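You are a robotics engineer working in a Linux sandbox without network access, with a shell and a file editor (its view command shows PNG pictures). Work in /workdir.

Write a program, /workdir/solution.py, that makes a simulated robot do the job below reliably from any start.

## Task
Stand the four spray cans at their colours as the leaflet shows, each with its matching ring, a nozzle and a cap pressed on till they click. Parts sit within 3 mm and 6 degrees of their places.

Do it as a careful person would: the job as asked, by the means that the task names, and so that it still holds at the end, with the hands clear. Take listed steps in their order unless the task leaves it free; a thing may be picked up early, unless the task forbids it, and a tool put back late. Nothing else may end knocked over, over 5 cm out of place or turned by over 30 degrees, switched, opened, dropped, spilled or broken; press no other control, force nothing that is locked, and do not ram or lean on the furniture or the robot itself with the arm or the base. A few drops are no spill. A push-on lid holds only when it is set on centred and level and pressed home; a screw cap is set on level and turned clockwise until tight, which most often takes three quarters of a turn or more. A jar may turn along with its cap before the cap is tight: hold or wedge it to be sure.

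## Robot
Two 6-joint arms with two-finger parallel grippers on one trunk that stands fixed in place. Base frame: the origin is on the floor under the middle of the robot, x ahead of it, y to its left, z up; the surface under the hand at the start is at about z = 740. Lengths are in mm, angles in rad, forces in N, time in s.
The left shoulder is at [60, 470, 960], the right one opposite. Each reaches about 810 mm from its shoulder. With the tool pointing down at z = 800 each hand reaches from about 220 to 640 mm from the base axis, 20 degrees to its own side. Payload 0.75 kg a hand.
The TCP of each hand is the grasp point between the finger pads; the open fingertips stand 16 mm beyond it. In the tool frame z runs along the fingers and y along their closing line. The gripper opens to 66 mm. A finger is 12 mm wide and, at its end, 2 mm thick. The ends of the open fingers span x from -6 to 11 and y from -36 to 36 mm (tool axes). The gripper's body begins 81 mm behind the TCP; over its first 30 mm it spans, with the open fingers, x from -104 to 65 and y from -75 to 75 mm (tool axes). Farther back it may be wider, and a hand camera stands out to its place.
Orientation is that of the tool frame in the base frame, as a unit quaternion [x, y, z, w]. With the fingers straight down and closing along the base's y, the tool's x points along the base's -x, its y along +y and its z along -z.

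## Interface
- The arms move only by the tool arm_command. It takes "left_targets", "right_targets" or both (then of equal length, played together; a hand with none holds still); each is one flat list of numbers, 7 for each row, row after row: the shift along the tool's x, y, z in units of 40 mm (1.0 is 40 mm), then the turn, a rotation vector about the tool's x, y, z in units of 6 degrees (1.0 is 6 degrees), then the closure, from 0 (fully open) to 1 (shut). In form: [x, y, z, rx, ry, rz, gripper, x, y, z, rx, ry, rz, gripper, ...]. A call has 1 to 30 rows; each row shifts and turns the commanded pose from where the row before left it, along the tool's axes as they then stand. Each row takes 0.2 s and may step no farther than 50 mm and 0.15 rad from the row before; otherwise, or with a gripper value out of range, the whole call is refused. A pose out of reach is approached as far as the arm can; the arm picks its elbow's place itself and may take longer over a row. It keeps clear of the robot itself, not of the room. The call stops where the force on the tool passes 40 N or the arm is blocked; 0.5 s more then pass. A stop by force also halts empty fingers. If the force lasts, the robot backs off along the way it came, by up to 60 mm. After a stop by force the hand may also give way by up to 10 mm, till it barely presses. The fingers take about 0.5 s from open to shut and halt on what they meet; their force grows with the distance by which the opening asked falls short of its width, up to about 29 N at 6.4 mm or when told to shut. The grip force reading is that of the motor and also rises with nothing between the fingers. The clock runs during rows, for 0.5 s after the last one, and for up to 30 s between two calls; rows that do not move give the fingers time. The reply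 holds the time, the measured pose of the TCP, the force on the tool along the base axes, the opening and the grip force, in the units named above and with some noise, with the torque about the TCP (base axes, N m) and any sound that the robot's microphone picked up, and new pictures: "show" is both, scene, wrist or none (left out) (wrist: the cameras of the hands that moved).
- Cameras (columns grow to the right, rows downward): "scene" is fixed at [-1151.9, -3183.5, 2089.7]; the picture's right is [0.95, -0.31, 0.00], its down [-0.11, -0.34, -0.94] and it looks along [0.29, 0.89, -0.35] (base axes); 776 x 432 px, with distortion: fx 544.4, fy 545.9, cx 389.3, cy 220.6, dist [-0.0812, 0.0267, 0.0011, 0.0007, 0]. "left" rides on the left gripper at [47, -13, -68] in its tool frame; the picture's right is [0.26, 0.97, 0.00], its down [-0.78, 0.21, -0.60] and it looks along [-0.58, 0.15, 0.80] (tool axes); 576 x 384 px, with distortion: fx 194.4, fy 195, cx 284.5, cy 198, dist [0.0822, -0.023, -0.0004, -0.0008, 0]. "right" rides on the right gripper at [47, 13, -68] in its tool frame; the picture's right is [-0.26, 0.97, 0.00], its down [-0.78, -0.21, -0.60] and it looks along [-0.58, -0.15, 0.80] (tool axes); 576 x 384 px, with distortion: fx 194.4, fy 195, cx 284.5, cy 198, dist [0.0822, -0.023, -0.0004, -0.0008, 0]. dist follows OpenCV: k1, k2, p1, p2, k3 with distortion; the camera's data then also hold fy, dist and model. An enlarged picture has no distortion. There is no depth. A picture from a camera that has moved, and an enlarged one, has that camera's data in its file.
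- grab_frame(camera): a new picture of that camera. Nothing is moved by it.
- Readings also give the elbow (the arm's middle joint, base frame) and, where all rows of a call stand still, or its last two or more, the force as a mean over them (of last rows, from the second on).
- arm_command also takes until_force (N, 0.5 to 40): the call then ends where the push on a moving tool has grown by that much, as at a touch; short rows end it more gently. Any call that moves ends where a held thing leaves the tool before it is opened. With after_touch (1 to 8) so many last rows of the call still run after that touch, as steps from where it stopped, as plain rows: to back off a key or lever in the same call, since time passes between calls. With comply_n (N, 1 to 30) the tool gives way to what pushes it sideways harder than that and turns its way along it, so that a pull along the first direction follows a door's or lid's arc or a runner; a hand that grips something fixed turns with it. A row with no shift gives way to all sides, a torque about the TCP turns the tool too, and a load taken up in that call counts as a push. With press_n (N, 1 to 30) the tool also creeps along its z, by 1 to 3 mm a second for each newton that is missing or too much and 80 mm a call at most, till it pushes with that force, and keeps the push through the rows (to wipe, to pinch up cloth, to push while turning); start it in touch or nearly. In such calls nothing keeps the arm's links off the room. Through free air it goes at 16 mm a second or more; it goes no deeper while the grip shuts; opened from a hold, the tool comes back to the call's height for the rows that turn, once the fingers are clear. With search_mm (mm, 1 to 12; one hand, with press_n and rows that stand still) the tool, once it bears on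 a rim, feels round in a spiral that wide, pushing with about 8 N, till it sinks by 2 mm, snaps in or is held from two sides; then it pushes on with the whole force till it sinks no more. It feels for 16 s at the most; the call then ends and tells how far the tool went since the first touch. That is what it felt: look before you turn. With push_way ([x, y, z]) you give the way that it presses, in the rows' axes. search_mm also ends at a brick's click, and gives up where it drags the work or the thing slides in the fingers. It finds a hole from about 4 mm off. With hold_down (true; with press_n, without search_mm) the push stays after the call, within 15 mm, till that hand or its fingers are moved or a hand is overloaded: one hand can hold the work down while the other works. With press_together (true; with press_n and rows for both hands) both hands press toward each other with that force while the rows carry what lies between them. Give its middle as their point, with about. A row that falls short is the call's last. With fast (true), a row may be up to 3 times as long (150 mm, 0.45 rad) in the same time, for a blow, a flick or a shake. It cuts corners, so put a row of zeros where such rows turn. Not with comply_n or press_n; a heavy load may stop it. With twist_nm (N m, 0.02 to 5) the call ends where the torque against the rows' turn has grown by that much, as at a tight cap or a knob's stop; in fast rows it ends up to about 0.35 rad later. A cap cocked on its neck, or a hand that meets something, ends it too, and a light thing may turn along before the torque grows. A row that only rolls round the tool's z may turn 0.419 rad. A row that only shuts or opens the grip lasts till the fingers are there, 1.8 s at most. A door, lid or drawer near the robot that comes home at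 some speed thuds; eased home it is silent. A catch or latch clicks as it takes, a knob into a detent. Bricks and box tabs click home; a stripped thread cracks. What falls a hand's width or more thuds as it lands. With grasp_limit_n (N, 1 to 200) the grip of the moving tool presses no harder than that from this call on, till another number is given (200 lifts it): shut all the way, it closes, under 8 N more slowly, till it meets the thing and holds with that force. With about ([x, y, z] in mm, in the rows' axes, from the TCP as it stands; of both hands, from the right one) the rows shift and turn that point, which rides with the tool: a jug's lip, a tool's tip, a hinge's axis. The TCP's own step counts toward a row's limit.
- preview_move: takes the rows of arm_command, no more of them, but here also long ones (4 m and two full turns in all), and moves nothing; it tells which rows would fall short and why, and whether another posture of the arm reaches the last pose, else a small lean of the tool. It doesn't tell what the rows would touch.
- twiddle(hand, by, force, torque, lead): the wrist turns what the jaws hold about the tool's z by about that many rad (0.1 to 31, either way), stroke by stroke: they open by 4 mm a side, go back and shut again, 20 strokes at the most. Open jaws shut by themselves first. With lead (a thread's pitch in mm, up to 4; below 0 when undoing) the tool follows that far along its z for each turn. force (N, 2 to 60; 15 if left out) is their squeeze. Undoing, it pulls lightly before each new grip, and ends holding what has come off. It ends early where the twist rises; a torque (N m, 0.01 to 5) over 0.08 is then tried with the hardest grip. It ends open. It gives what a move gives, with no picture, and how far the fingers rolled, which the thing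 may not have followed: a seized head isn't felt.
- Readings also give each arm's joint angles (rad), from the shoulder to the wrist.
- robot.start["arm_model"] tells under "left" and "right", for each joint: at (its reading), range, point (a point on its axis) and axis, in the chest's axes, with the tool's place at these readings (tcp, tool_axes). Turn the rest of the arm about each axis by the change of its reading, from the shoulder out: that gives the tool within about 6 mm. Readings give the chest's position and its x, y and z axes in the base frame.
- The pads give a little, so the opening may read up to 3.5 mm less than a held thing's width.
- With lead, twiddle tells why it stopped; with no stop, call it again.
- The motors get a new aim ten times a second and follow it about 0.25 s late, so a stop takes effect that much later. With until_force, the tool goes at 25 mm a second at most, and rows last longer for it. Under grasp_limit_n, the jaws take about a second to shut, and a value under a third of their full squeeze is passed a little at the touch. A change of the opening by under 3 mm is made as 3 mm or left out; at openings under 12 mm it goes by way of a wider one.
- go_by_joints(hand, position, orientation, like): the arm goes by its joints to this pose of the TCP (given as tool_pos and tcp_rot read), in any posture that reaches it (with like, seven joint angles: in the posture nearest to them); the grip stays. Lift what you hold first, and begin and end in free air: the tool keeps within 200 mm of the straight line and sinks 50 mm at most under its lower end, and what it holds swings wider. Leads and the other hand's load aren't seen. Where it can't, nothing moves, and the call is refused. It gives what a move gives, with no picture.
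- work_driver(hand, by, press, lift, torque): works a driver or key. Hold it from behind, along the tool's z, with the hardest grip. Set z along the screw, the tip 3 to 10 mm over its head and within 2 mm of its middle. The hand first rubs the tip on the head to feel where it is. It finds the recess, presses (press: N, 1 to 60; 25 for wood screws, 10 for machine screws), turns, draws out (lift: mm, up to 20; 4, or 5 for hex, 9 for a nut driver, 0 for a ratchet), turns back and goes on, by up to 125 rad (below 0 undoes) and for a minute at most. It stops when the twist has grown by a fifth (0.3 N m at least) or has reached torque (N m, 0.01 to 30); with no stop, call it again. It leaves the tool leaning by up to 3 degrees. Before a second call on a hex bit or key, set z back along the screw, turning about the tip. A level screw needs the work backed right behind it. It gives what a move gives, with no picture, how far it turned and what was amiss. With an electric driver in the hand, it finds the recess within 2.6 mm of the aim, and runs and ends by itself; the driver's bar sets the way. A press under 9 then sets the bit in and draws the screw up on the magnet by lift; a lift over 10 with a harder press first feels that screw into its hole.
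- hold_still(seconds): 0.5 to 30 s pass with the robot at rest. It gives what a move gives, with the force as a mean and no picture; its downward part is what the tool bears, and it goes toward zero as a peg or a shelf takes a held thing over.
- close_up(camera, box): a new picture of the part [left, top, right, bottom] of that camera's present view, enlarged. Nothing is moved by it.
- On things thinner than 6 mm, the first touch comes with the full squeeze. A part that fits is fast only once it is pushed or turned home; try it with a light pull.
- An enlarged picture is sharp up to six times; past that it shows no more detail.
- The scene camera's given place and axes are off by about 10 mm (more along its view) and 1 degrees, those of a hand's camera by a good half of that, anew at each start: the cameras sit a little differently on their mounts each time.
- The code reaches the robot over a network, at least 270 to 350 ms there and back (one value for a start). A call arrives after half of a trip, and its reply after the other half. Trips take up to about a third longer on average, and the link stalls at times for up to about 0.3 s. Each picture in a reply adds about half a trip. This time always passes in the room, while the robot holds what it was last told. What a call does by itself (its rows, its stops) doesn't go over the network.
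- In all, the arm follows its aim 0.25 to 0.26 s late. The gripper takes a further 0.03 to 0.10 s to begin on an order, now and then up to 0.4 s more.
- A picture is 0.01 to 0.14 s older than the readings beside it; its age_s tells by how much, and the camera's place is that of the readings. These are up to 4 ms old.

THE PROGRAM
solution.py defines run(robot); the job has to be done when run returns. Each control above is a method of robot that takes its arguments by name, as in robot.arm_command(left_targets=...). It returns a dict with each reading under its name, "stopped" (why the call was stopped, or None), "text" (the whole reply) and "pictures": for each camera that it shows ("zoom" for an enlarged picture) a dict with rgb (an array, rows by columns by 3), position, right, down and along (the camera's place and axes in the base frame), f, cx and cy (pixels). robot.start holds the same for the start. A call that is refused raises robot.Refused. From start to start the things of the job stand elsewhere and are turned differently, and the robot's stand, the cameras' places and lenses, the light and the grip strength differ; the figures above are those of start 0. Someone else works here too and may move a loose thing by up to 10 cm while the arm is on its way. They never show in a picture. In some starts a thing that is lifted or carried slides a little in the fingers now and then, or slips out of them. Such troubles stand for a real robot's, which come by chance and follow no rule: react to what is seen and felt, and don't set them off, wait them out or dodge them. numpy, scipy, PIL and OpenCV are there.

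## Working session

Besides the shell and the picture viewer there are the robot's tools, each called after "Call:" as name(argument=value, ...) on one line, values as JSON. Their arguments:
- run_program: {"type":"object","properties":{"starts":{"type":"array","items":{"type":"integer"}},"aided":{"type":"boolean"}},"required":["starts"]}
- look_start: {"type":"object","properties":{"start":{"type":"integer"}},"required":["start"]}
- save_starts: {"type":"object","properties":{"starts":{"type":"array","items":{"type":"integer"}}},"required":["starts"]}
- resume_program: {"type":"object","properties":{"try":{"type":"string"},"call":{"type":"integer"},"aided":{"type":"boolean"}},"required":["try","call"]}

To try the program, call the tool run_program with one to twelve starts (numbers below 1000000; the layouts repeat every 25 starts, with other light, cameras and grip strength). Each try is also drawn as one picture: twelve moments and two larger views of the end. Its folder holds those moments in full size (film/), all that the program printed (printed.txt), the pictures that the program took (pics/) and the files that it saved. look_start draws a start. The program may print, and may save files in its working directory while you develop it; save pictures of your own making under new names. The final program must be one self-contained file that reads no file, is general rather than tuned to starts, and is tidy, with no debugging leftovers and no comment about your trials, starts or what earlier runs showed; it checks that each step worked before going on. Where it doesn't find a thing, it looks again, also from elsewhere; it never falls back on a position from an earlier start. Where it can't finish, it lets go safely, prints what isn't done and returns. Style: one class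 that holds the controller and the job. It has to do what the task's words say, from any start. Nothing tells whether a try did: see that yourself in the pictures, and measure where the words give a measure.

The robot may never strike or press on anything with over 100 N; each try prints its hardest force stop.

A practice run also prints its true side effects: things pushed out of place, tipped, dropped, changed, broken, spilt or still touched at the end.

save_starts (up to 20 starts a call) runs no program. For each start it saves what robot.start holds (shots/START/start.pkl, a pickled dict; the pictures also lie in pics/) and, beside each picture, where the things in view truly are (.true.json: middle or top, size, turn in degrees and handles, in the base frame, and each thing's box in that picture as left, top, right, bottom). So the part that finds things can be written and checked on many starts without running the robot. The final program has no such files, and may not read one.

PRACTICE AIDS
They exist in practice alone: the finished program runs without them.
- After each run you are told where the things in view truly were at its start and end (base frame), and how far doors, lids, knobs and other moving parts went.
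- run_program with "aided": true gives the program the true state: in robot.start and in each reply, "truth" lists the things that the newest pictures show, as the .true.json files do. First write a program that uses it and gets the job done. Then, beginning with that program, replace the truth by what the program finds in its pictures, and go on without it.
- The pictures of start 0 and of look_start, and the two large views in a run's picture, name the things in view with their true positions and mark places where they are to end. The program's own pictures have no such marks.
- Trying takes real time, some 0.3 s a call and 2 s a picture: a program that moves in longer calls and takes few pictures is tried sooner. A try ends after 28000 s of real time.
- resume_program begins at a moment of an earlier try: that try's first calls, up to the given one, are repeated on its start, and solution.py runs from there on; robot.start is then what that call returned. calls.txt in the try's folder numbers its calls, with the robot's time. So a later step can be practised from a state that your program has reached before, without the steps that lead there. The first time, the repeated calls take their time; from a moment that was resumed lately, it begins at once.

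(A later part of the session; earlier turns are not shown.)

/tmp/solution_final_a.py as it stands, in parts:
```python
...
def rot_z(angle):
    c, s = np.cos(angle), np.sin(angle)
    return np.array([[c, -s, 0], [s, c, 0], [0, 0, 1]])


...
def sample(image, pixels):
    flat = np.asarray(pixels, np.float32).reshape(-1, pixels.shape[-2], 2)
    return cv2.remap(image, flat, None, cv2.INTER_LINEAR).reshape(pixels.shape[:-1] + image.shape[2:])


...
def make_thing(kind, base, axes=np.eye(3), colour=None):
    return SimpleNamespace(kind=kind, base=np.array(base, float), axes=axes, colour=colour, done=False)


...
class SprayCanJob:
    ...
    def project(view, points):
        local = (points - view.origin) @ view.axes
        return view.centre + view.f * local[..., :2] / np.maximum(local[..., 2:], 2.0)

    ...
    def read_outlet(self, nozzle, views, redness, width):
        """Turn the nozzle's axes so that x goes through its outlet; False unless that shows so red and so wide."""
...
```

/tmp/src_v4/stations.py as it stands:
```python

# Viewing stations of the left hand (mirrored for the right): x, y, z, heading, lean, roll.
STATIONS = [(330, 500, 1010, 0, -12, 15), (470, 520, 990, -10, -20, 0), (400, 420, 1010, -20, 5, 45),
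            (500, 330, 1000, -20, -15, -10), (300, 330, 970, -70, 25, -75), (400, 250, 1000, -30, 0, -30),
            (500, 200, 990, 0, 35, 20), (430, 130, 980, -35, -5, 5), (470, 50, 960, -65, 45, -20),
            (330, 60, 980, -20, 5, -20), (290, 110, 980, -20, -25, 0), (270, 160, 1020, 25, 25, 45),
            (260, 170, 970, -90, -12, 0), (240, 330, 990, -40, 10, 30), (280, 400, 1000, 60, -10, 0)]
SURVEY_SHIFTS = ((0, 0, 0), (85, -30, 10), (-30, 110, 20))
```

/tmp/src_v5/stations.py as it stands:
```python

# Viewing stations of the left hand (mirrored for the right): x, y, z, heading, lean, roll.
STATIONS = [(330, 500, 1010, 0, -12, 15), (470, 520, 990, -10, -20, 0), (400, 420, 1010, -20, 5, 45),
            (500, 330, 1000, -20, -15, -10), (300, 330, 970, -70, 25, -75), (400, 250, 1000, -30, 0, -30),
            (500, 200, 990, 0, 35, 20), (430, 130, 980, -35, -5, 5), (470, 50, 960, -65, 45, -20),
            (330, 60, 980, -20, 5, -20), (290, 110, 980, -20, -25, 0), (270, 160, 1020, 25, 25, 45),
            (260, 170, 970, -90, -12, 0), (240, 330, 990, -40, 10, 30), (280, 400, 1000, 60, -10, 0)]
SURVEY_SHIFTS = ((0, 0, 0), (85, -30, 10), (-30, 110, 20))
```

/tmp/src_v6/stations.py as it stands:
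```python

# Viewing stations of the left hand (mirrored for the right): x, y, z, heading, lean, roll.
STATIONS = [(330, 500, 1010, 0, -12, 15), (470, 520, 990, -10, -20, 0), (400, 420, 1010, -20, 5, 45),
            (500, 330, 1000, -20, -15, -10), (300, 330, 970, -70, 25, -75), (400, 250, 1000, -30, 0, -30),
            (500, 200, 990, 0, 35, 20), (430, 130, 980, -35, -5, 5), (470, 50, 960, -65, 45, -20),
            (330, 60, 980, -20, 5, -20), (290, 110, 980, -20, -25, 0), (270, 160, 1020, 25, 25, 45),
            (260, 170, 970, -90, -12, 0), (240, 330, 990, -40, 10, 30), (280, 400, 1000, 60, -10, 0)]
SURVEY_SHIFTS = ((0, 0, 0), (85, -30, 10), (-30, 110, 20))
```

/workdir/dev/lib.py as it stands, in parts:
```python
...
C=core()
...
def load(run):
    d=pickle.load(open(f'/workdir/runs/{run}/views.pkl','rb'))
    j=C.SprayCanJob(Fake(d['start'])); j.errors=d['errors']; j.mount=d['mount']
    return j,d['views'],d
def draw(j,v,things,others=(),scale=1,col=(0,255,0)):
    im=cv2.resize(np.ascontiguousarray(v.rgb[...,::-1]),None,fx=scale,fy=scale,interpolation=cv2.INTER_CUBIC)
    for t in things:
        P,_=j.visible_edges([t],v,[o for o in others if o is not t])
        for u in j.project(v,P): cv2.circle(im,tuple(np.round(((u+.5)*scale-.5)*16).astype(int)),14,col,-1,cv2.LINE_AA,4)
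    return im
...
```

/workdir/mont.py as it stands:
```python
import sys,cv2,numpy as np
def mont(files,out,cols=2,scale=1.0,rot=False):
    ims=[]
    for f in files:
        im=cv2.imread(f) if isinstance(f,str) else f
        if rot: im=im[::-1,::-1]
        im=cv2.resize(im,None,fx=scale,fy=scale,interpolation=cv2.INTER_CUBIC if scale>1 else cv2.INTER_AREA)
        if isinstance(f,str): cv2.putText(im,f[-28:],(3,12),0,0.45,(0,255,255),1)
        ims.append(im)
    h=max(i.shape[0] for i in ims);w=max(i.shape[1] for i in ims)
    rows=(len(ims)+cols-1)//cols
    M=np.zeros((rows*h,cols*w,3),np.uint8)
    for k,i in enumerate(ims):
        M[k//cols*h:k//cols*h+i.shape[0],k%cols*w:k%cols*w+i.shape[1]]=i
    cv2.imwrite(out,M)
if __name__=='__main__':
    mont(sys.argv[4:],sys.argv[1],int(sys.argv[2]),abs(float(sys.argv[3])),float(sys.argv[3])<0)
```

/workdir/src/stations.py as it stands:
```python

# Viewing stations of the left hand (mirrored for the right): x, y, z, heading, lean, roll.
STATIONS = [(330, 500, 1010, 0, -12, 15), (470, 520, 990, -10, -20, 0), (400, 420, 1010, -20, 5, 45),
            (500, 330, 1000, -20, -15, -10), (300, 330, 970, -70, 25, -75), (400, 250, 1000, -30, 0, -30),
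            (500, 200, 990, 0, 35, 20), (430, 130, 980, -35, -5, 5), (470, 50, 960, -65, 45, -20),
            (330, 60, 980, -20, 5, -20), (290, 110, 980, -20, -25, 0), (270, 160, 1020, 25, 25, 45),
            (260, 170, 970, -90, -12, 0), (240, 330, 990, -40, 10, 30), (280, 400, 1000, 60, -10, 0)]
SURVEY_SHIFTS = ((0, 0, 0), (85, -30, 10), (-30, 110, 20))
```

```bash
cd /workdir && ls runs/033_start74 && ls runs/033_start74/pics | wc -l && cat dev/yaws.py && cat dev/t64.py && cat dev/t65.py && cat dev/e4.py && cat mk.sh && cat sum.sh
```

```text
calls.txt
film
film.png
pics
printed.txt
solution.py
190
import sys,re,pickle,numpy as np
sys.path.insert(0,'/workdir')
from lay import truth
E=[];D=[]
for r in sys.argv[1:]:
    try: L=open(r+'/log.txt').read(); d=pickle.load(open(r+'/views.pkl','rb'))
    except Exception: continue
    got={}; first={}
    S=[t for v in d['views'] for t in v.truth if t['name']=='can stand']
    sy=(S[-1]['yaw']+180)%180-180
    for v in d['views']:
        for t in v.truth:
            if t['name']=='white nozzle' and 889<t['centre'][2]<892 and abs(t['centre'][0]-S[-1]['centre'][0])<20:
                k=round((t['centre'][1]-S[-1]['centre'][1]+120)/80); got[k]=t['yaw']-sy; first.setdefault(k,t['yaw']-sy)
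    print(r,sy,[(k,first[k],got[k]) for k in sorted(got)]); E+=got.values(); D+=[got[k]-first[k] for k in got]
E=np.array(E); print(len(E),E.mean(),E.std(),np.unique(E,return_counts=True),np.unique(D,return_counts=True))
from lib import *
import re
rows=[]; keep=[]
def geo(v,t):
    x,y,z=(v.origin-t.base-t.axes[:,2]*10)@t.axes
    return np.degrees(np.arctan2(y,x)),np.degrees(np.arctan2(z,np.hypot(x,y)))
for run in sys.argv[1:]:
    run=os.path.basename(run)
    try: j,V,d=load(run)
    except Exception: continue
    L=open(f'/workdir/runs/{run}/log.txt').read().split('\n')
    S=[t for v in V for t in v.truth if t['name']=='can stand'][-1]
    cur=None
    for l in L:
        m=re.search(r'PLAN nozzle (\w+) \S+ (\w+) \S+ (\d+) .* True',l)
        if m: cur=dict(col=m[1],hand=m[2],lean=int(m[3]),hov=0,press=[],low=[])
        elif 'PLAN' in l: cur=None
        if not cur: continue
        m=re.search(r'outlet (\S+) (\d+) (\d+)',l)
        if m: cur['out']=(float(m[1]),int(m[2]),int(m[3]))
        m=re.search(r'target .* v(\d+)',l)
        if m: cur['v']=int(m[1])
        m=re.match(r'(hover|  lower|  press \d+) .*?\[(.*?)\] \[(.*?)\]',l)
        if m:
            r=[float(x) for x in m[3].split()]
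            if m[1]=='hover': cur['hov']+=1
            cur['press' if 'press' in m[1] else 'low'].append(r[2])
        if 'delivered True' in l and 'v' in cur:
            v=V[cur['v']]; held=[t for t in v.things if t.kind=='nozzle' and not t.done and t.base[2]>870]
            tr=[t for t in V[cur['v']-1].truth if t['name']=='white nozzle' and t['centre'][2]>896]
            if not(held and tr): cur=None; continue
            est=np.degrees(np.arctan2(held[0].axes[1,0],held[0].axes[0,0]))+90
            w=lambda a:(a+180)%360-180
            fin=[t['yaw'] for u in V[cur['v']+1:] for t in u.truth if t['name']=='white nozzle' and 889<t['centre'][2]<892 and abs(t['centre'][1]-tr[0]['centre'][1])<20]
            if fin:
                rows.append((w(fin[-1]-S['yaw']),w(tr[0]['yaw']-est),w(est-S['yaw']),cur['low'][-1],(cur['press'] or [0])[-1],cur['lean'],cur['hand']=='left',*cur['out'],cur['hov'],*geo(V[cur['v']-1],held[0]))); keep.append((run,V[cur['v']-1],held[0],tr[0]['yaw'],j.wood))
                if abs(rows[-1][0])>=2.5: print(run,cur['col'],np.round(rows[-1],1))
            cur=None
R=np.array(rows,float); np.save('/tmp/R.npy',R)
print(len(R),'final, true-est at hover, est-stand, tool spin low, press, lean, left, red, turn, width, hov'); print(R.mean(0)); print(R.std(0))
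for h in (0,1):
    r=R[R[:,6]==h]; print('left' if h else 'right',len(r),r[:,:5].mean(0),r[:,:5].std(0))
print(np.corrcoef(R[:,:6].T)[0])

pickle.dump(keep,open('/tmp/keep.pkl','wb'))
az,el=np.radians(R[:,-2]),np.radians(R[:,-1])
for name,A in (('sin',np.c_[np.sin(az)]),('sin,hand',np.c_[np.sin(az),R[:,6]*2-1]),('sin,tan,hand',np.c_[np.sin(az),np.sin(az)*np.tan(el),R[:,6]*2-1])):
    c=np.linalg.lstsq(A,R[:,1],rcond=None)[0]; print(name,c,(R[:,1]-A@c).std())
for lo,hi in ((-90,-40),(-40,-25),(-25,-10),(-10,0),(0,10),(10,25),(25,40),(40,90)):
    m=(R[:,-2]>lo)&(R[:,-2]<=hi); print(lo,hi,m.sum(),R[m,1].mean().round(2) if m.any() else '',R[m,1].std().round(2) if m.any() else '')
from lib import *
K=pickle.load(open('/tmp/keep.pkl','rb')); R=np.load('/tmp/R.npy')
j,_,_=load('032_start63')
w=lambda a:(a+180)%360-180
woods={}
def test():
    E=[]
    for run,v,t,yaw,wood in K:
        j.wood=np.array([205.,175,128])
        n=C.make_thing('nozzle',t.base,t.axes)
        ok=j.read_outlet(n,[v],0.12,20)
        E.append(w(yaw-np.degrees(np.arctan2(n.axes[1,0],n.axes[0,0]))-90) if ok else np.nan)
    E=np.array(E); m=np.isfinite(E)&(np.abs(E)<20); L=R[:,6]==1
    final=R[:,0]-R[:,1]+E
    return 'n %d  rms %.2f  left %.2f right %.2f max %.1f | final rms %.2f max %.1f'%(m.sum(),np.sqrt((E[m]**2).mean()),E[m&L].mean(),E[m&~L].mean(),np.abs(E[m]).max(),np.sqrt((final[m]**2).mean()),np.abs(final[m]).max())
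for r in (7.3,7.5,7.7,7.9,8.1,8.3,8.5):
    for h in (10.0,10.3,10.6):
        C.OUTLET[:]=r,0,h; print(r,h,test())
def experiment(j):
    j.take_stock()
    for h in HANDS: e=j.errors[h]; say(h,np.degrees(e[:6]),e[6:9],np.degrees(e[9:]))
    j.assemble(); j.finish()
#!/bin/bash
cd /workdir; cat src/a_*.py src/stations.py src/b_*.py src/[c-y]_*.py dev/harness.py "$@" > solution.py; python3 -m py_compile solution.py
#!/bin/bash
# one line per run: kind(lean)xhovers for each move, plus events
for r in "$@"; do echo -n "$(basename $r): "; awk '/PLAN/&&!/NO PLAN/{if(k)printf "%s%s/%d ",k,l,h; k=substr($4,1,3); if($NF=="False")k=k">"; l=$9; h=0} /^hover/{h++} /pick (gone|missed|turned)/{k=k"!"$4} /delivered False/{k=k"!FAIL"} /STOPPED/{k=k"!STOP"} /DROPPED/{k=k"!DROP"} /ROWS swing/{k=k"~"} /NO PLAN/{printf "NOPLAN-%s-%s ",$5,$6} /missing \[\(/{printf "MISSING "} /Traceback/{printf "CRASH "} /thud/{k=k"!thud"} /out of reach/{k=k"!reach"} END{printf "%s%s/%d\n",k,l,h}' $r/log.txt; done
```

```bash
cd /workdir && cat runs/033_start74/printed.txt | head -60; tail -5 runs/033_start74/calls.txt; cat dev/harness.py; cat dev/lib.py
```

```text
All four cans are complete.
706 1377.9 s arm_command
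707 1379.2 s arm_command
708 1381.0 s arm_command
709 1383.5 s arm_command
710 1385.8 s go_by_joints


import pickle,time,os,traceback
np.set_printoptions(precision=2,suppress=True,linewidth=220)
LOG=open('log.txt','w')
def say(*a): print(*a,file=LOG,flush=True)
class Dev(SprayCanJob):
    def __init__(s,robot):
        super().__init__(robot); s.views=[]; s.truth={}; s.ncall=0
    def call(s,name,**k):
        o=super().call(name,**k); s.ncall+=1
        ex=[l for l in o['text'].split('\n') if l and not l.startswith(('left_','right_','time_s','chest','pictures','truth','left joints','right joints','head pan','taken','stops so far')) and 'times; it has' not in l]
        if ex: say('   !',s.ncall,name,ex)
        if o.get('stopped'): say('   ! STOPPED',s.ncall,name,o['stopped'])
        if 'truth' in o: s.truth=o['truth']
        for h in HANDS:
            if s.held[h] and not s.holding(h): say('   ! NOT HOLDING',s.ncall,h,s.width(h),s.pose(h)[0])
        return o
    def make_view(s,h,p):
        v=super().make_view(h,p); v.truth=s.truth; v.things=[SimpleNamespace(**t.__dict__) for t in s.things]; v.n=len(s.views); v.call=s.ncall; s.views.append(v)
        for o in s.views[:-34]: o.__dict__.pop("edges",None)
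        return v
    def note(s,*a,view=None,things=()):
        say('[%d t%.0f]'%(s.ncall,s.state['time_s']),*[round(float(x),2) if isinstance(x,(float,np.floating)) else x for x in a],'' if view is None else 'v%d'%view.n)
        if view is not None:
            im=np.ascontiguousarray(view.rgb[...,::-1])
            for t in things:
                for u in s.project(view,s.visible_edges([t],view,s.others(t) if 0 else [])[0]): cv2.circle(im,tuple(np.round(u*16).astype(int)),12,(0,255,0),-1,cv2.LINE_AA,4)
            cv2.imwrite('fit_%03d_%s.jpg'%(view.n,a[0].split()[0]),im)
    def find_missing(s,views,*a):
        super().find_missing(views,*a)
        T={}
        for v in views:
            for t in v.truth: T[t['name'],tuple(t['centre'])]=t
        for t in T.values():
            k=t['name'].split()[-1]
            if k in HANDLING:
                m=[x for x in s.things if x.kind==k and np.linalg.norm(middle(x)-t['centre'])<14]
                tilt=np.degrees(np.arccos(np.clip(m[0].axes[2,2],-1,1))) if m else None
                if t['tilt']>3 or not m or tilt>8: say('   ODD',t['name'],t['centre'],'tilt',t['tilt'],'found',tilt and round(tilt))
    def test_offset(s,*a): return 0
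    def tell(s,name):
        for t in s.truth:
            if name in t['name']: say('   truth',t['name'],t['centre'],'tilt',t.get('tilt'),'yaw',t.get('yaw'))
    def rep(s,h,p=None,R=None,tag=''):
        P,A=s.pose(h)
        say(tag,s.ncall,'t%.1f'%s.state['time_s'],h[0],P if p is None else P-p,'' if R is None else np.degrees(turn_between(R,A)),'F',s.state[h+'_contact_force'],'w',s.width(h),s.state[h+'_grip_force'])
    def dump(s):
        for v in s.views: v.__dict__.pop('edges',None)
        pickle.dump(dict(views=s.views,errors=s.errors,mount=s.mount,start=s.robot.start),open('views.pkl','wb'))
    def find(s,name):
        return [np.array(t['centre']) for t in s.truth if name in t['name']]
def run(robot):
    j=Dev(robot)
    try: experiment(j)
    except Exception: say(traceback.format_exc()); print('CRASH')
    j.dump(); print('stacks',{c:len(j.stack(c)) for c in COLOURS},'cpu',round(time.process_time()))
import sys,pickle,glob,numpy as np,cv2,importlib.util,os,subprocess
sys.path.insert(0,'/workdir')
np.set_printoptions(precision=2,suppress=True,linewidth=220)
def core():
    src=''.join(open(f).read() for f in sorted(glob.glob('/workdir/src/a_*.py'))+['/workdir/src/stations.py']+sorted(glob.glob('/workdir/src/b_*.py'))+sorted(glob.glob('/workdir/src/[c-y]_*.py')))
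    p='/tmp/core_mod_%d.py'%os.getpid(); open(p,'w').write(src)
    sp=importlib.util.spec_from_file_location('core_mod',p); m=importlib.util.module_from_spec(sp); sys.modules['core_mod']=m; sp.loader.exec_module(m); return m
C=core()
class Fake:
    def __init__(s,st): s.start=st
def load(run):
    d=pickle.load(open(f'/workdir/runs/{run}/views.pkl','rb'))
    j=C.SprayCanJob(Fake(d['start'])); j.errors=d['errors']; j.mount=d['mount']
    return j,d['views'],d
def draw(j,v,things,others=(),scale=1,col=(0,255,0)):
    im=cv2.resize(np.ascontiguousarray(v.rgb[...,::-1]),None,fx=scale,fy=scale,interpolation=cv2.INTER_CUBIC)
    for t in things:
        P,_=j.visible_edges([t],v,[o for o in others if o is not t])
        for u in j.project(v,P): cv2.circle(im,tuple(np.round(((u+.5)*scale-.5)*16).astype(int)),14,col,-1,cv2.LINE_AA,4)
    return im
from mont import mont
```

View /workdir/runs/033_start74/film.png

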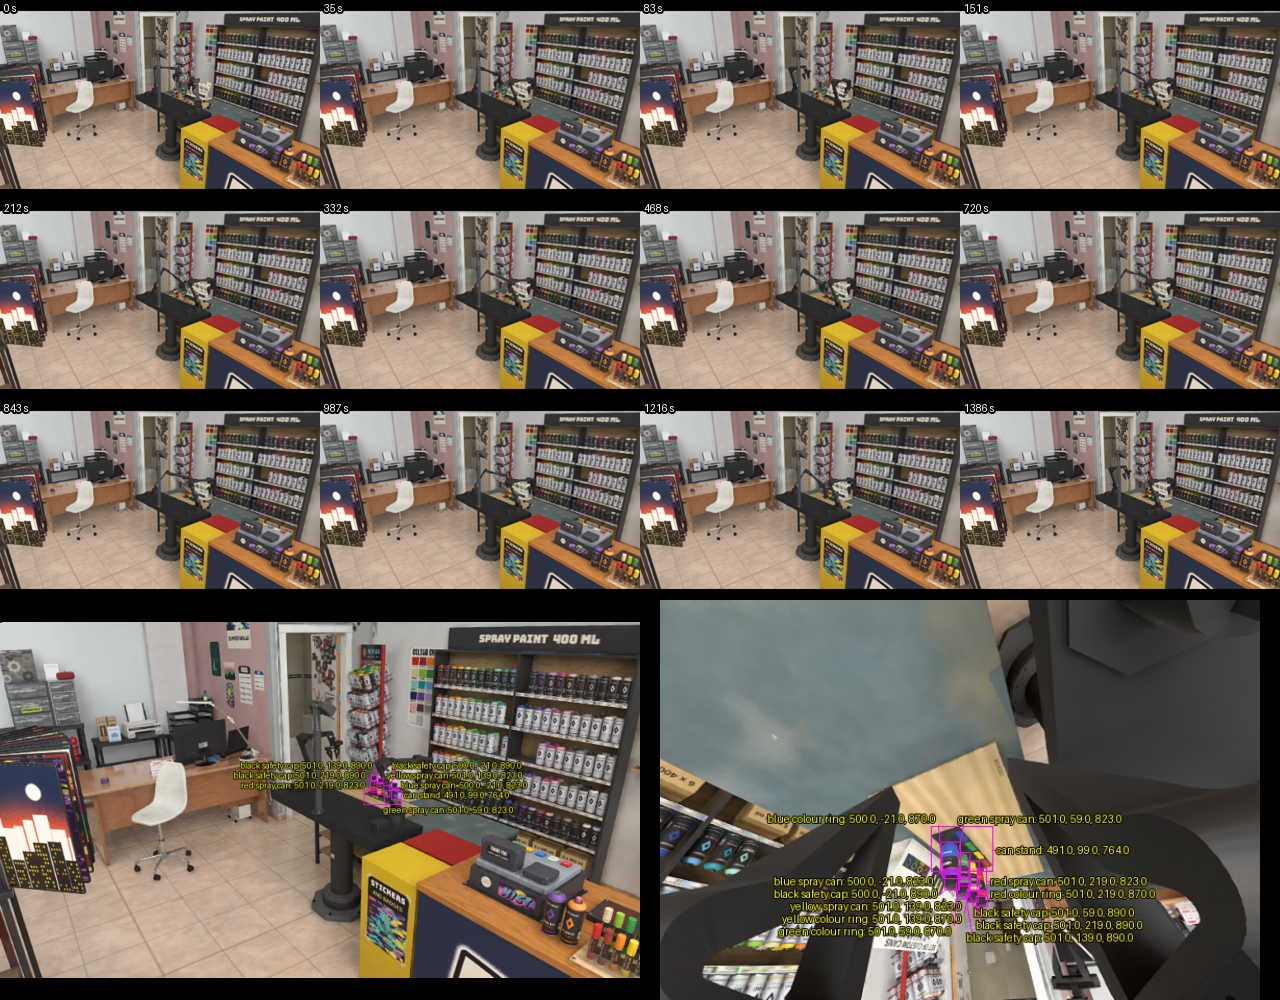

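```bash
cd /workdir && ls runs/033_start74/pics | grep png | tr '\n' ' '; cat mont.py
```

```text
000_left.png 000_right.png 000_scene.png 005_left.png 007_left.png 009_left.png 012_left.png 014_left.png 017_left.png 019_left.png 021_left.png 024_left.png 027_left.png 029_left.png 031_left.png 034_left.png 036_left.png 039_left.png 044_right.png 046_right.png 048_right.png 051_right.png 053_right.png 056_right.png 058_right.png 060_right.png 063_right.png 066_right.png 068_right.png 070_right.png 073_right.png 075_right.png 078_right.png 083_zoom.png 090_zoom.png 106_left.png 111_left.png 129_zoom.png 134_zoom.png 139_zoom.png 153_left.png 159_left.png 174_zoom.png 178_zoom.png 184_zoom.png 197_left.png 203_left.png 211_left.png 217_left.png 232_zoom.png 236_zoom.png 241_zoom.png 250_left.png 256_left.png 268_zoom.png 273_zoom.png 288_zoom.png 289_zoom.png 311_zoom.png 331_zoom.png 332_zoom.png 350_zoom.png 369_zoom.png 370_zoom.png 389_zoom.png 409_zoom.png 410_zoom.png 429_zoom.png 445_zoom.png 446_zoom.png 466_zoom.png 482_zoom.png 483_zoom.png 501_zoom.png 517_zoom.png 518_zoom.png 538_zoom.png 552_zoom.png 553_zoom.png 573_zoom.png 586_zoom.png 587_zoom.png 607_zoom.png 628_zoom.png 629_zoom.png 645_zoom.png 659_zoom.png 673_zoom.png 691_zoom.png 692_zoom.png 713_zoom.png 727_zoom.png 740_zoom.png 757_zoom.png 758_zoom.png import sys,cv2,numpy as np
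def mont(files,out,cols=2,scale=1.0,rot=False):
    ims=[]
    for f in files:
        im=cv2.imread(f) if isinstance(f,str) else f
        if rot: im=im[::-1,::-1]
        im=cv2.resize(im,None,fx=scale,fy=scale,interpolation=cv2.INTER_CUBIC if scale>1 else cv2.INTER_AREA)
        if isinstance(f,str): cv2.putText(im,f[-28:],(3,12),0,0.45,(0,255,255),1)
        ims.append(im)
    h=max(i.shape[0] for i in ims);w=max(i.shape[1] for i in ims)
    rows=(len(ims)+cols-1)//cols
    M=np.zeros((rows*h,cols*w,3),np.uint8)
    for k,i in enumerate(ims):
        M[k//cols*h:k//cols*h+i.shape[0],k%cols*w:k%cols*w+i.shape[1]]=i
    cv2.imwrite(out,M)
if __name__=='__main__':
    mont(sys.argv[4:],sys.argv[1],int(sys.argv[2]),abs(float(sys.argv[3])),float(sys.argv[3])<0)
```

```bash
cd /workdir/runs/033_start74/pics && python3 /workdir/mont.py /tmp/m.png 3 0.7 429_zoom.png 445_zoom.png 446_zoom.png 466_zoom.png 482_zoom.png 483_zoom.png 501_zoom.png 517_zoom.png 518_zoom.png 538_zoom.png 552_zoom.png 553_zoom.png 573_zoom.png 586_zoom.png 587_zoom.png && python3 -c "
import cv2;print(cv2.imread('/tmp/m.png').shape)"
```

```text
(1345, 1209, 3)
```

View /tmp/m.png

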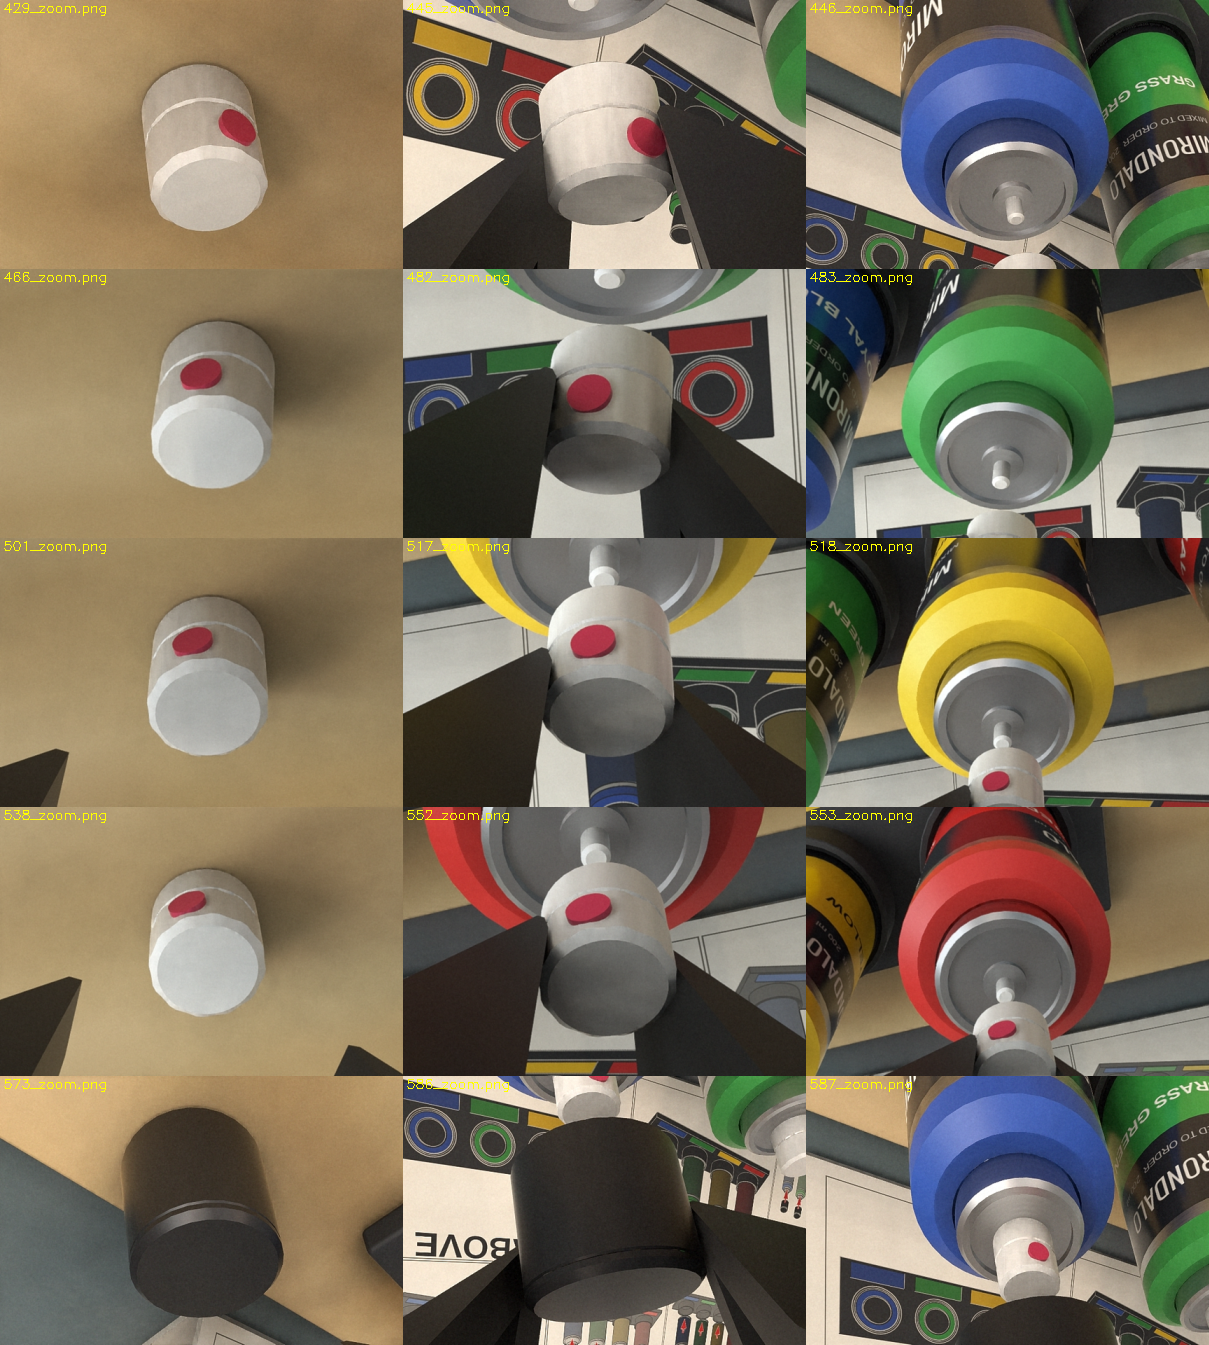

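```bash
cd /workdir && ls -la /tmp/keep.pkl /tmp/R.npy; ls -d runs/*/views.pkl | wc -l; ls -d runs/*/views.pkl | cut -d/ -f2 | tr '\n' ' '; df -h /workdir | tail -1; nproc; cat src/g_handle.py | sed -n 1,75p
```

```text
-rw-r--r-- 1 agent agent     19472 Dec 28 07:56 /tmp/R.npy
-rw-r--r-- 1 agent agent 206901419 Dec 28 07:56 /tmp/keep.pkl
49
025_start16 025_start18 025_start19 025_start2 025_start20 025_start7 026_start2 026_start22 026_start23 026_start24 027_start25 027_start26 027_start27 027_start28 027_start29 027_start30 027_start52 028_start28 028_start29 028_start31 028_start32 028_start33 028_start35 028_start36 028_start37 029_start38 029_start39 029_start41 029_start42 029_start45 029_start47 029_start53 029_start60 031_start54 031_start55 031_start56 031_start57 031_start58 031_start59 031_start61 031_start62 032_start63 032_start64 032_start65 032_start66 032_start67 032_start71 032_start77 032_start78 /dev/vda        252G   14G   69G  17% /
2

    # ------------------------------------------------------------------ measuring from close by

    def others(self, *things):
        return [t for t in self.things if all(t is not thing for thing in things)]

    @staticmethod
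    def frame_points(thing):
        """Points that a close picture of the thing has to hold: all of it, or the top of a standing can."""
        points = hull_points(thing.kind)
        if thing.kind == "can" and thing.axes[2, 2] > 0.8:
            points = points[points[:, 2] > 90]
        points = thing.base + points @ thing.axes.T
        return np.vstack([points + 7 * step for step in np.vstack([np.eye(3), -np.eye(3)])])

    def read_outlet(self, nozzle, views, redness, width):
        """Turn the nozzle's axes so that x goes through its outlet; False unless that shows so red and so wide."""
        turned = nozzle.axes @ np.array([rot_z(angle) for angle in np.radians(range(360))])
        points, red, count = nozzle.base + turned @ OUTLET, 0.0, 0
        for view in views:
            r, g, b = (sample(view.rgb, self.project(view, points)) * (WOOD / self.wood)).T
            shown = ((unit(view.origin - points) * turned[:, :, 0]).sum(1) > 0.1) & ~self.behind_fingers(view, points)
            red, count = red + shown * np.maximum((r + b) / 2 - g, 0) / np.maximum(r, 60), count + shown
        red = red / (count + 0.5)
        contrast = np.minimum(red - 0.4 * red.max(), 0.4 * red.max()) * (count > 0)
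        covered = sum(np.roll(contrast, step) for step in range(-OUTLET_HALF_WIDTH, OUTLET_HALF_WIDTH + 1))
        self.note("outlet", red.max(), covered.argmax(), (contrast > 0).sum())
        if red.max() < redness or (contrast > 0).sum() < width:
            return False
        nozzle.axes = turned[covered.argmax()]
        return True

    def locate(self, hand, thing):
        """Measure a thing at rest in a close picture; False if it is not where it was."""
        view = self.look_closely(hand, self.frame_points(thing))
        others = self.others(thing)
        turns = [] if abs(thing.axes[2, 2]) > 0.9999 else 0.12 * thing.axes.T[:2]
        options = self.endwise_fits(thing, [view], freedoms(np.diag([8, 8, 5]), turns), 0.04, others)
        if thing.kind in SMALL_PARTS and max(match for match, _ in options) < 0.6:
            options.append(self.recognise(thing.kind, middle(thing) - UP * HEIGHT[thing.kind] / 2, [view], 10, others))
        match, seen = max(options, key=lambda option: option[0])
        self.note("locate", thing.kind, match, seen.base - thing.base, seen.axes[:, 2], view=view, things=[seen])
        if match < 0.35:
            return False
        thing.base, thing.axes = seen.base, seen.axes
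        if thing.kind == "nozzle" and not self.read_outlet(thing, [view], 0.1, 15):
            x, y, _ = (view.origin - thing.base) @ thing.axes
            if x > 0.3 * abs(y):
                thing.axes = thing.axes @ rot_z(np.arctan2(-y, -x))
        return True

    def carry_along(self, hand, position, axes):
        """Put the held part where the tool's pose has it."""
        thing = self.held[hand]
        thing.base, thing.axes = position + axes @ thing.grip[0], axes @ thing.grip[1]

    def measure_held(self, hand, view, with_outlet):
        """Measure how the part sits between the fingers, near where it was or else slid farther."""
        thing = self.held[hand]
        self.carry_along(hand, view.tcp, view.tool)
        x, y, z = view.tool.T
        roll, pivot = np.cross(y, thing.axes[:, 2]), view.tcp + view.tool @ thing.pad
        options, length = [], HEIGHT[thing.kind]
        for slide, tilt, handicap in ((2, 0.03, 0), (4, 0.04, 0), (14, 0.35, 0.05), (length / 4, 0.6, 0.07)):
            sway = max(tilt / 6, 0.02 if thing.kind == "can" else 0.09)
            ways = freedoms([slide * x, 3 * y, slide * z], [tilt * y, sway * roll])
            for grain in sorted({0.3, 1.0, GRAIN[thing.kind]}):
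                seen = make_thing(thing.kind, thing.base, thing.axes)
                match = self.fit([seen], [view], ways, (), int(2500 + 30000 * tilt), pivot, grain)
                options.append((match - handicap, seen))
        match, seen = max(options, key=lambda option: option[0])
        self.note("held", thing.kind, max(o[0] for o in options[:len(options) // 2]), max(o[0] for o in options[len(options) // 2:]), (seen.base - thing.base) @ view.tool, seen.axes[:, 2], view=view, things=[seen])
        if match < CONVINCING[thing.kind] + 0.08 or with_outlet and not self.read_outlet(seen, [view], 0.12, 27):
            return False
        thing.grip = (seen.base - view.tcp) @ view.tool, view.tool.T @ seen.axes
```

```bash
cd /workdir/dev && cat > t66.py <<'E'
from lib import *
import time
K=pickle.load(open('/tmp/keep.pkl','rb')); R=np.load('/tmp/R.npy')
j,_,_=load('032_start63')
w=lambda a:(a+180)%360-180
j.wood=np.array([205.,175,128])
P=[]
for run,v,t,yaw,wood in K:
    n=C.make_thing('nozzle',t.base,t.axes)
    ok=j.read_outlet(n,[v],0.12,20)
    r,g,b=np.moveaxis(v.rgb*(C.WOOD/j.wood),-1,0)
    red=np.maximum((r+b)/2-g,0)/np.maximum(r,60)
    c=j.project(v,(n.base+n.axes@C.OUTLET)[None])
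    ring=n.base+(C.OUTLET+np.array([[0,a,b] for a in (-1,0,1) for b in (-1,0,1)]))@n.axes.T
    top=np.max(C.sample(red.astype(np.float32),j.project(v,ring)))
    ev=np.where(r>60,np.clip(red/top*2.5-1,-1,1),0).astype(np.float32)
    P.append((v,n,yaw,ev,ok))
def rim(ro,d1,h):
    a=np.linspace(0,2*np.pi,24,endpoint=False); y,z=ro*np.cos(a),h+ro*np.sin(a)
    return np.r_[np.c_[0*y+d1,y,z],np.c_[np.sqrt(7.5**2-y*y),y,z]]
def refine(v,n,ev,pts,dzs=(-.4,-.2,0,.2,.4),angles=np.arange(-8,8.1,.5)):
    best=[]
    px=j.project(v,n.base+pts@n.axes.T); lo=np.maximum(px.min(0)-40,0).astype(int); hi=(px.max(0)+40).astype(int)
    e=ev[lo[1]:hi[1],lo[0]:hi[0]]
    for a in angles:
        ax=n.axes@C.rot_z(np.radians(a))
        for dz in dzs:
            px=j.project(v,n.base+(pts+[0,0,dz])@ax.T)-lo
            m=np.zeros(e.shape,np.uint8); cv2.fillConvexPoly(m,cv2.convexHull((px*16).astype(np.int32)),1,cv2.LINE_8,4)
            best.append(((e*m).sum()/np.maximum(e,0).sum(),a,dz))
    return max(best)
def test(ro,d1,h):
    pts=rim(ro,d1,h); E=[];S=[]
    for v,n,yaw,ev,ok in P:
        s,a,dz=refine(v,n,ev,pts); ax=n.axes@C.rot_z(np.radians(a))
        E.append(w(yaw-np.degrees(np.arctan2(ax[1,0],ax[0,0]))-90)); S.append((s,dz))
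    E=np.array(E); S=np.array(S); m=np.abs(E)<20; L=R[:,6]==1
    final=R[:,0]-R[:,1]+E
    print(ro,d1,h,'n %d  rms %.2f  left %.2f right %.2f max %.1f | final rms %.2f max %.1f'%(m.sum(),np.sqrt((E[m]**2).mean()),E[m&L].mean(),E[m&~L].mean(),np.abs(E[m]).max(),np.sqrt((final[m]**2).mean()),np.abs(final[m]).max()),'score %.3f dz %.2f sd %.2f'%(np.median(S[:,0]),S[:,1].mean(),S[:,1].std()),flush=True)
    return E
if __name__=='__main__':
    for ro in (2.3,2.5,2.7):
        for d1 in (7.7,8.0,8.3): test(ro,d1,10.4)
E
time python3 t66.py
```

```text
2.3 7.7 10.4 n 186  rms 2.26  left 0.19 right 0.55 max 9.3 | final rms 2.19 max 9.0 score nan dz -0.21 sd 0.10
2.3 8.0 10.4 n 186  rms 2.26  left 0.21 right 0.59 max 9.7 | final rms 2.20 max 9.0 score nan dz -0.18 sd 0.10
2.3 8.3 10.4 n 186  rms 2.26  left 0.42 right 0.29 max 9.7 | final rms 2.19 max 9.0 score nan dz -0.00 sd 0.14
2.5 7.7 10.4 n 186  rms 2.44  left -0.33 right 1.28 max 9.7 | final rms 2.37 max 9.0 score nan dz -0.27 sd 0.13
2.5 8.0 10.4 n 186  rms 2.31  left 0.02 right 0.96 max 9.3 | final rms 2.23 max 9.0 score nan dz -0.15 sd 0.12
2.5 8.3 10.4 n 186  rms 2.27  left 0.27 right 0.75 max 9.7 | final rms 2.19 max 9.0 score nan dz -0.01 sd 0.10
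2.7 7.7 10.4 n 186  rms 2.82  left -0.68 right 1.81 max 9.7 | final rms 2.73 max 9.0 score nan dz -0.23 sd 0.15
2.7 8.0 10.4 n 186  rms 2.86  left -0.74 right 1.94 max 9.7 | final rms 2.77 max 9.0 score nan dz -0.12 sd 0.13
2.7 8.3 10.4 n 186  rms 2.86  left -0.72 right 1.94 max 9.3 | final rms 2.78 max 9.0 score nan dz -0.08 sd 0.14/workdir/dev/t66.py:16: RuntimeWarning: divide by zero encountered in divide
  ev=np.where(r>60,np.clip(red/top*2.5-1,-1,1),0).astype(np.float32)
/workdir/dev/t66.py:16: RuntimeWarning: invalid value encountered in divide
  ev=np.where(r>60,np.clip(red/top*2.5-1,-1,1),0).astype(np.float32)

real	0m14.120s
user	0m13.986s
sys	0m0.305s
```

```bash
cd /workdir/dev && cat > t67.py <<'E'
from t66 import *
E=test(2.3,8.3,10.4); pts=rim(2.3,8.3,10.4)
ims=[]
for i in np.argsort(-np.abs(E))[:12]:
    v,n,yaw,ev,ok=P[i]; s,a,dz=refine(v,n,ev,pts); ax=n.axes@C.rot_z(np.radians(a))
    im=draw(j,v,[n]); 
    for u in j.project(v,n.base+(pts+[0,0,dz])@ax.T): cv2.circle(im,tuple(np.round(u*16).astype(int)),14,(255,255,0),-1,cv2.LINE_AA,4)
    cv2.putText(im,'%s E%.1f a%.1f s%.2f ok%d old%.1f'%(K[i][0],E[i],a,s,ok,R[i,1]),(3,20),0,.6,(0,255,255),2); ims.append(im)
mont(ims,'/tmp/m.png',3,0.75)
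E
python3 t67.py 2>&1 | tail -1
```

```text
2.3 8.3 10.4 n 186  rms 2.26  left 0.42 right 0.29 max 9.7 | final rms 2.19 max 9.0 score nan dz -0.00 sd 0.14
```

View /tmp/m.png

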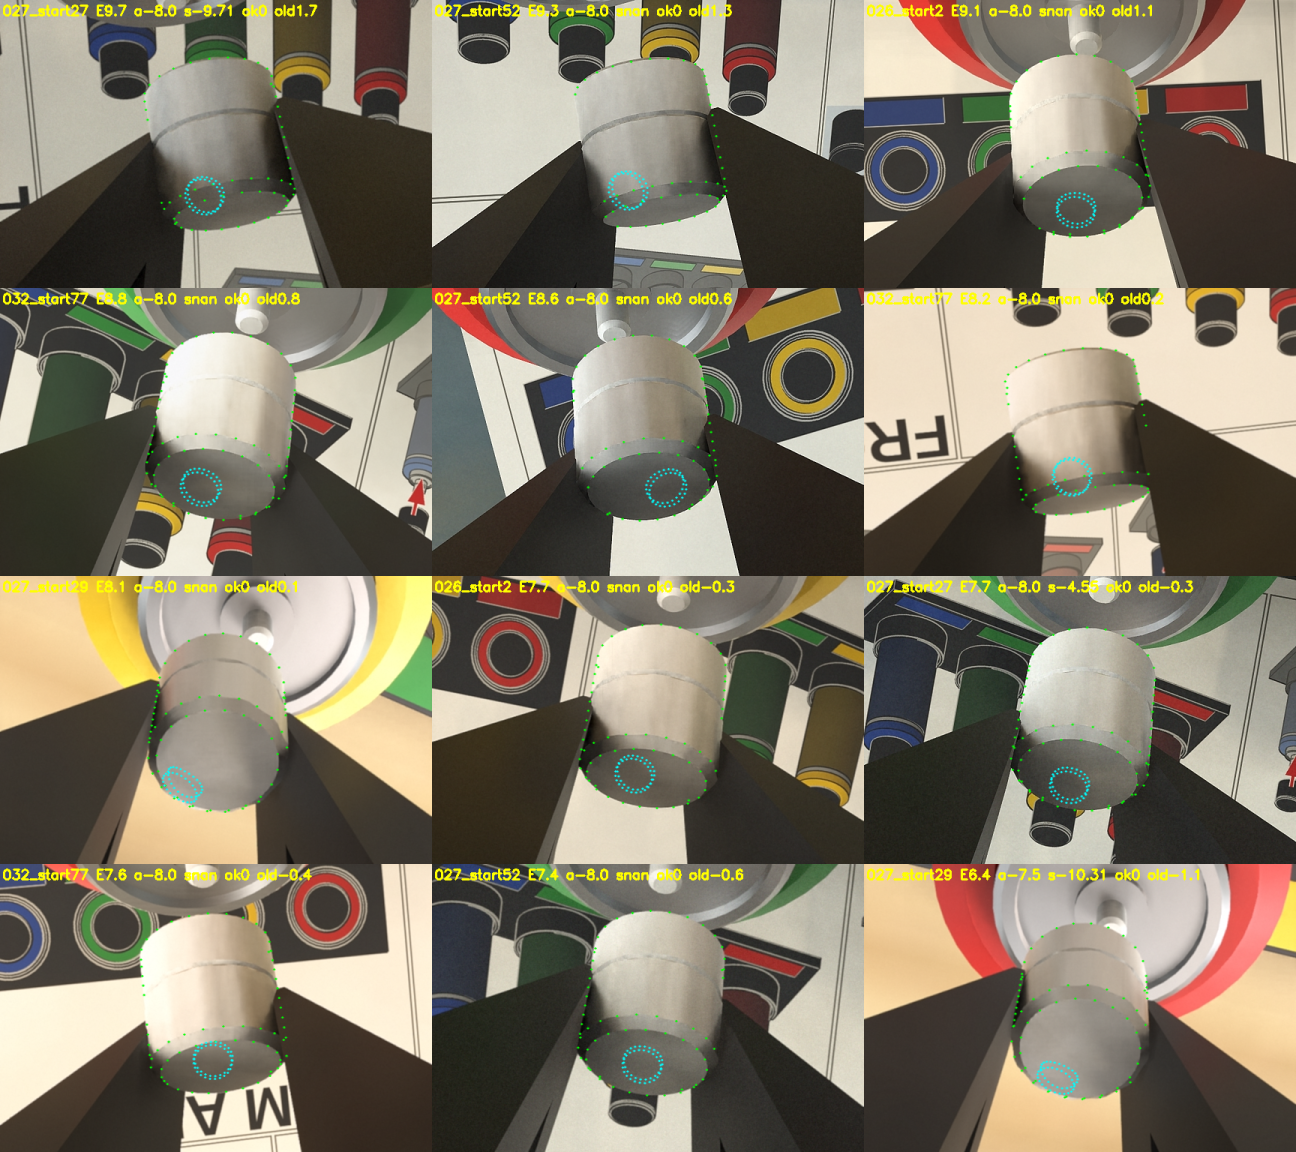

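```bash
cd /workdir/dev && sed -i 's/m=np.abs(E)<20; L=/m=np.array([p[4] for p in P]); E[~m]=0; L=/; s/np.median(S\[:,0\]),S\[:,1\].mean(),S\[:,1\].std()/np.mean(S[m,0]),S[m,1].mean(),S[m,1].std()/' t66.py && sed -i 's/for ro in (2.3,2.5,2.7):/for ro in (2.2,2.3,2.4,2.5):/; s/for d1 in (7.7,8.0,8.3)/for d1 in (8.0,8.2,8.4,8.6)/' t66.py && python3 t66.py 2>/dev/null; python3 t67.py 2>&1 | tail -1
```

```text
2.2 8.0 10.4 n 173  rms 1.04  left 0.15 right -0.62 max 3.2 | final rms 1.07 max 3.0 score 0.848 dz -0.10 sd 0.10
2.2 8.2 10.4 n 173  rms 1.01  left 0.02 right -0.49 max 2.8 | final rms 1.00 max 3.0 score 0.885 dz -0.02 sd 0.07
2.2 8.4 10.4 n 173  rms 1.00  left 0.10 right -0.62 max 2.7 | final rms 1.00 max 3.0 score 0.905 dz 0.06 sd 0.12
2.2 8.6 10.4 n 173  rms 1.10  left 0.24 right -0.77 max 2.8 | final rms 1.10 max 3.0 score 0.905 dz 0.15 sd 0.15
2.3 8.0 10.4 n 173  rms 0.75  left -0.31 right 0.10 max 2.4 | final rms 0.73 max 2.0 score 0.911 dz -0.17 sd 0.08
2.3 8.2 10.4 n 173  rms 0.73  left -0.18 right -0.11 max 2.3 | final rms 0.71 max 2.0 score 0.938 dz -0.01 sd 0.06
2.3 8.4 10.4 n 173  rms 0.77  left -0.01 right -0.35 max 2.3 | final rms 0.74 max 2.0 score 0.939 dz 0.07 sd 0.11
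2.3 8.6 10.4 n 173  rms 0.91  left 0.21 right -0.55 max 2.3 | final rms 0.87 max 2.0 score 0.918 dz 0.15 sd 0.14
2.4 8.0 10.4 n 173  rms 0.81  left -0.52 right 0.34 max 2.3 | final rms 0.75 max 2.0 score 0.957 dz -0.17 sd 0.08
2.4 8.2 10.4 n 173  rms 0.66  left -0.24 right 0.04 max 2.2 | final rms 0.65 max 2.0 score 0.959 dz 0.00 sd 0.04
2.4 8.4 10.4 n 173  rms 0.70  left -0.01 right -0.15 max 2.2 | final rms 0.69 max 2.0 score 0.934 dz 0.06 sd 0.10
2.4 8.6 10.4 n 173  rms 0.77  left 0.09 right -0.30 max 2.3 | final rms 0.74 max 2.0 score 0.895 dz 0.11 sd 0.11
2.5 8.0 10.4 n 173  rms 0.90  left -0.52 right 0.51 max 2.8 | final rms 0.84 max 2.0 score 0.955 dz -0.14 sd 0.09
2.5 8.2 10.4 n 173  rms 0.79  left -0.30 right 0.33 max 2.4 | final rms 0.72 max 2.0 score 0.928 dz -0.00 sd 0.04
2.5 8.4 10.4 n 173  rms 0.78  left -0.24 right 0.27 max 2.4 | final rms 0.74 max 2.0 score 0.886 dz 0.01 sd 0.06
2.5 8.6 10.4 n 173  rms 0.77  left -0.16 right 0.23 max 2.4 | final rms 0.74 max 2.0 score 0.841 dz 0.04 sd 0.08
2.3 8.3 10.4 n 173  rms 0.75  left -0.08 right -0.23 max 2.3 | final rms 0.73 max 2.0 score 0.942 dz 0.02 sd 0.09
```

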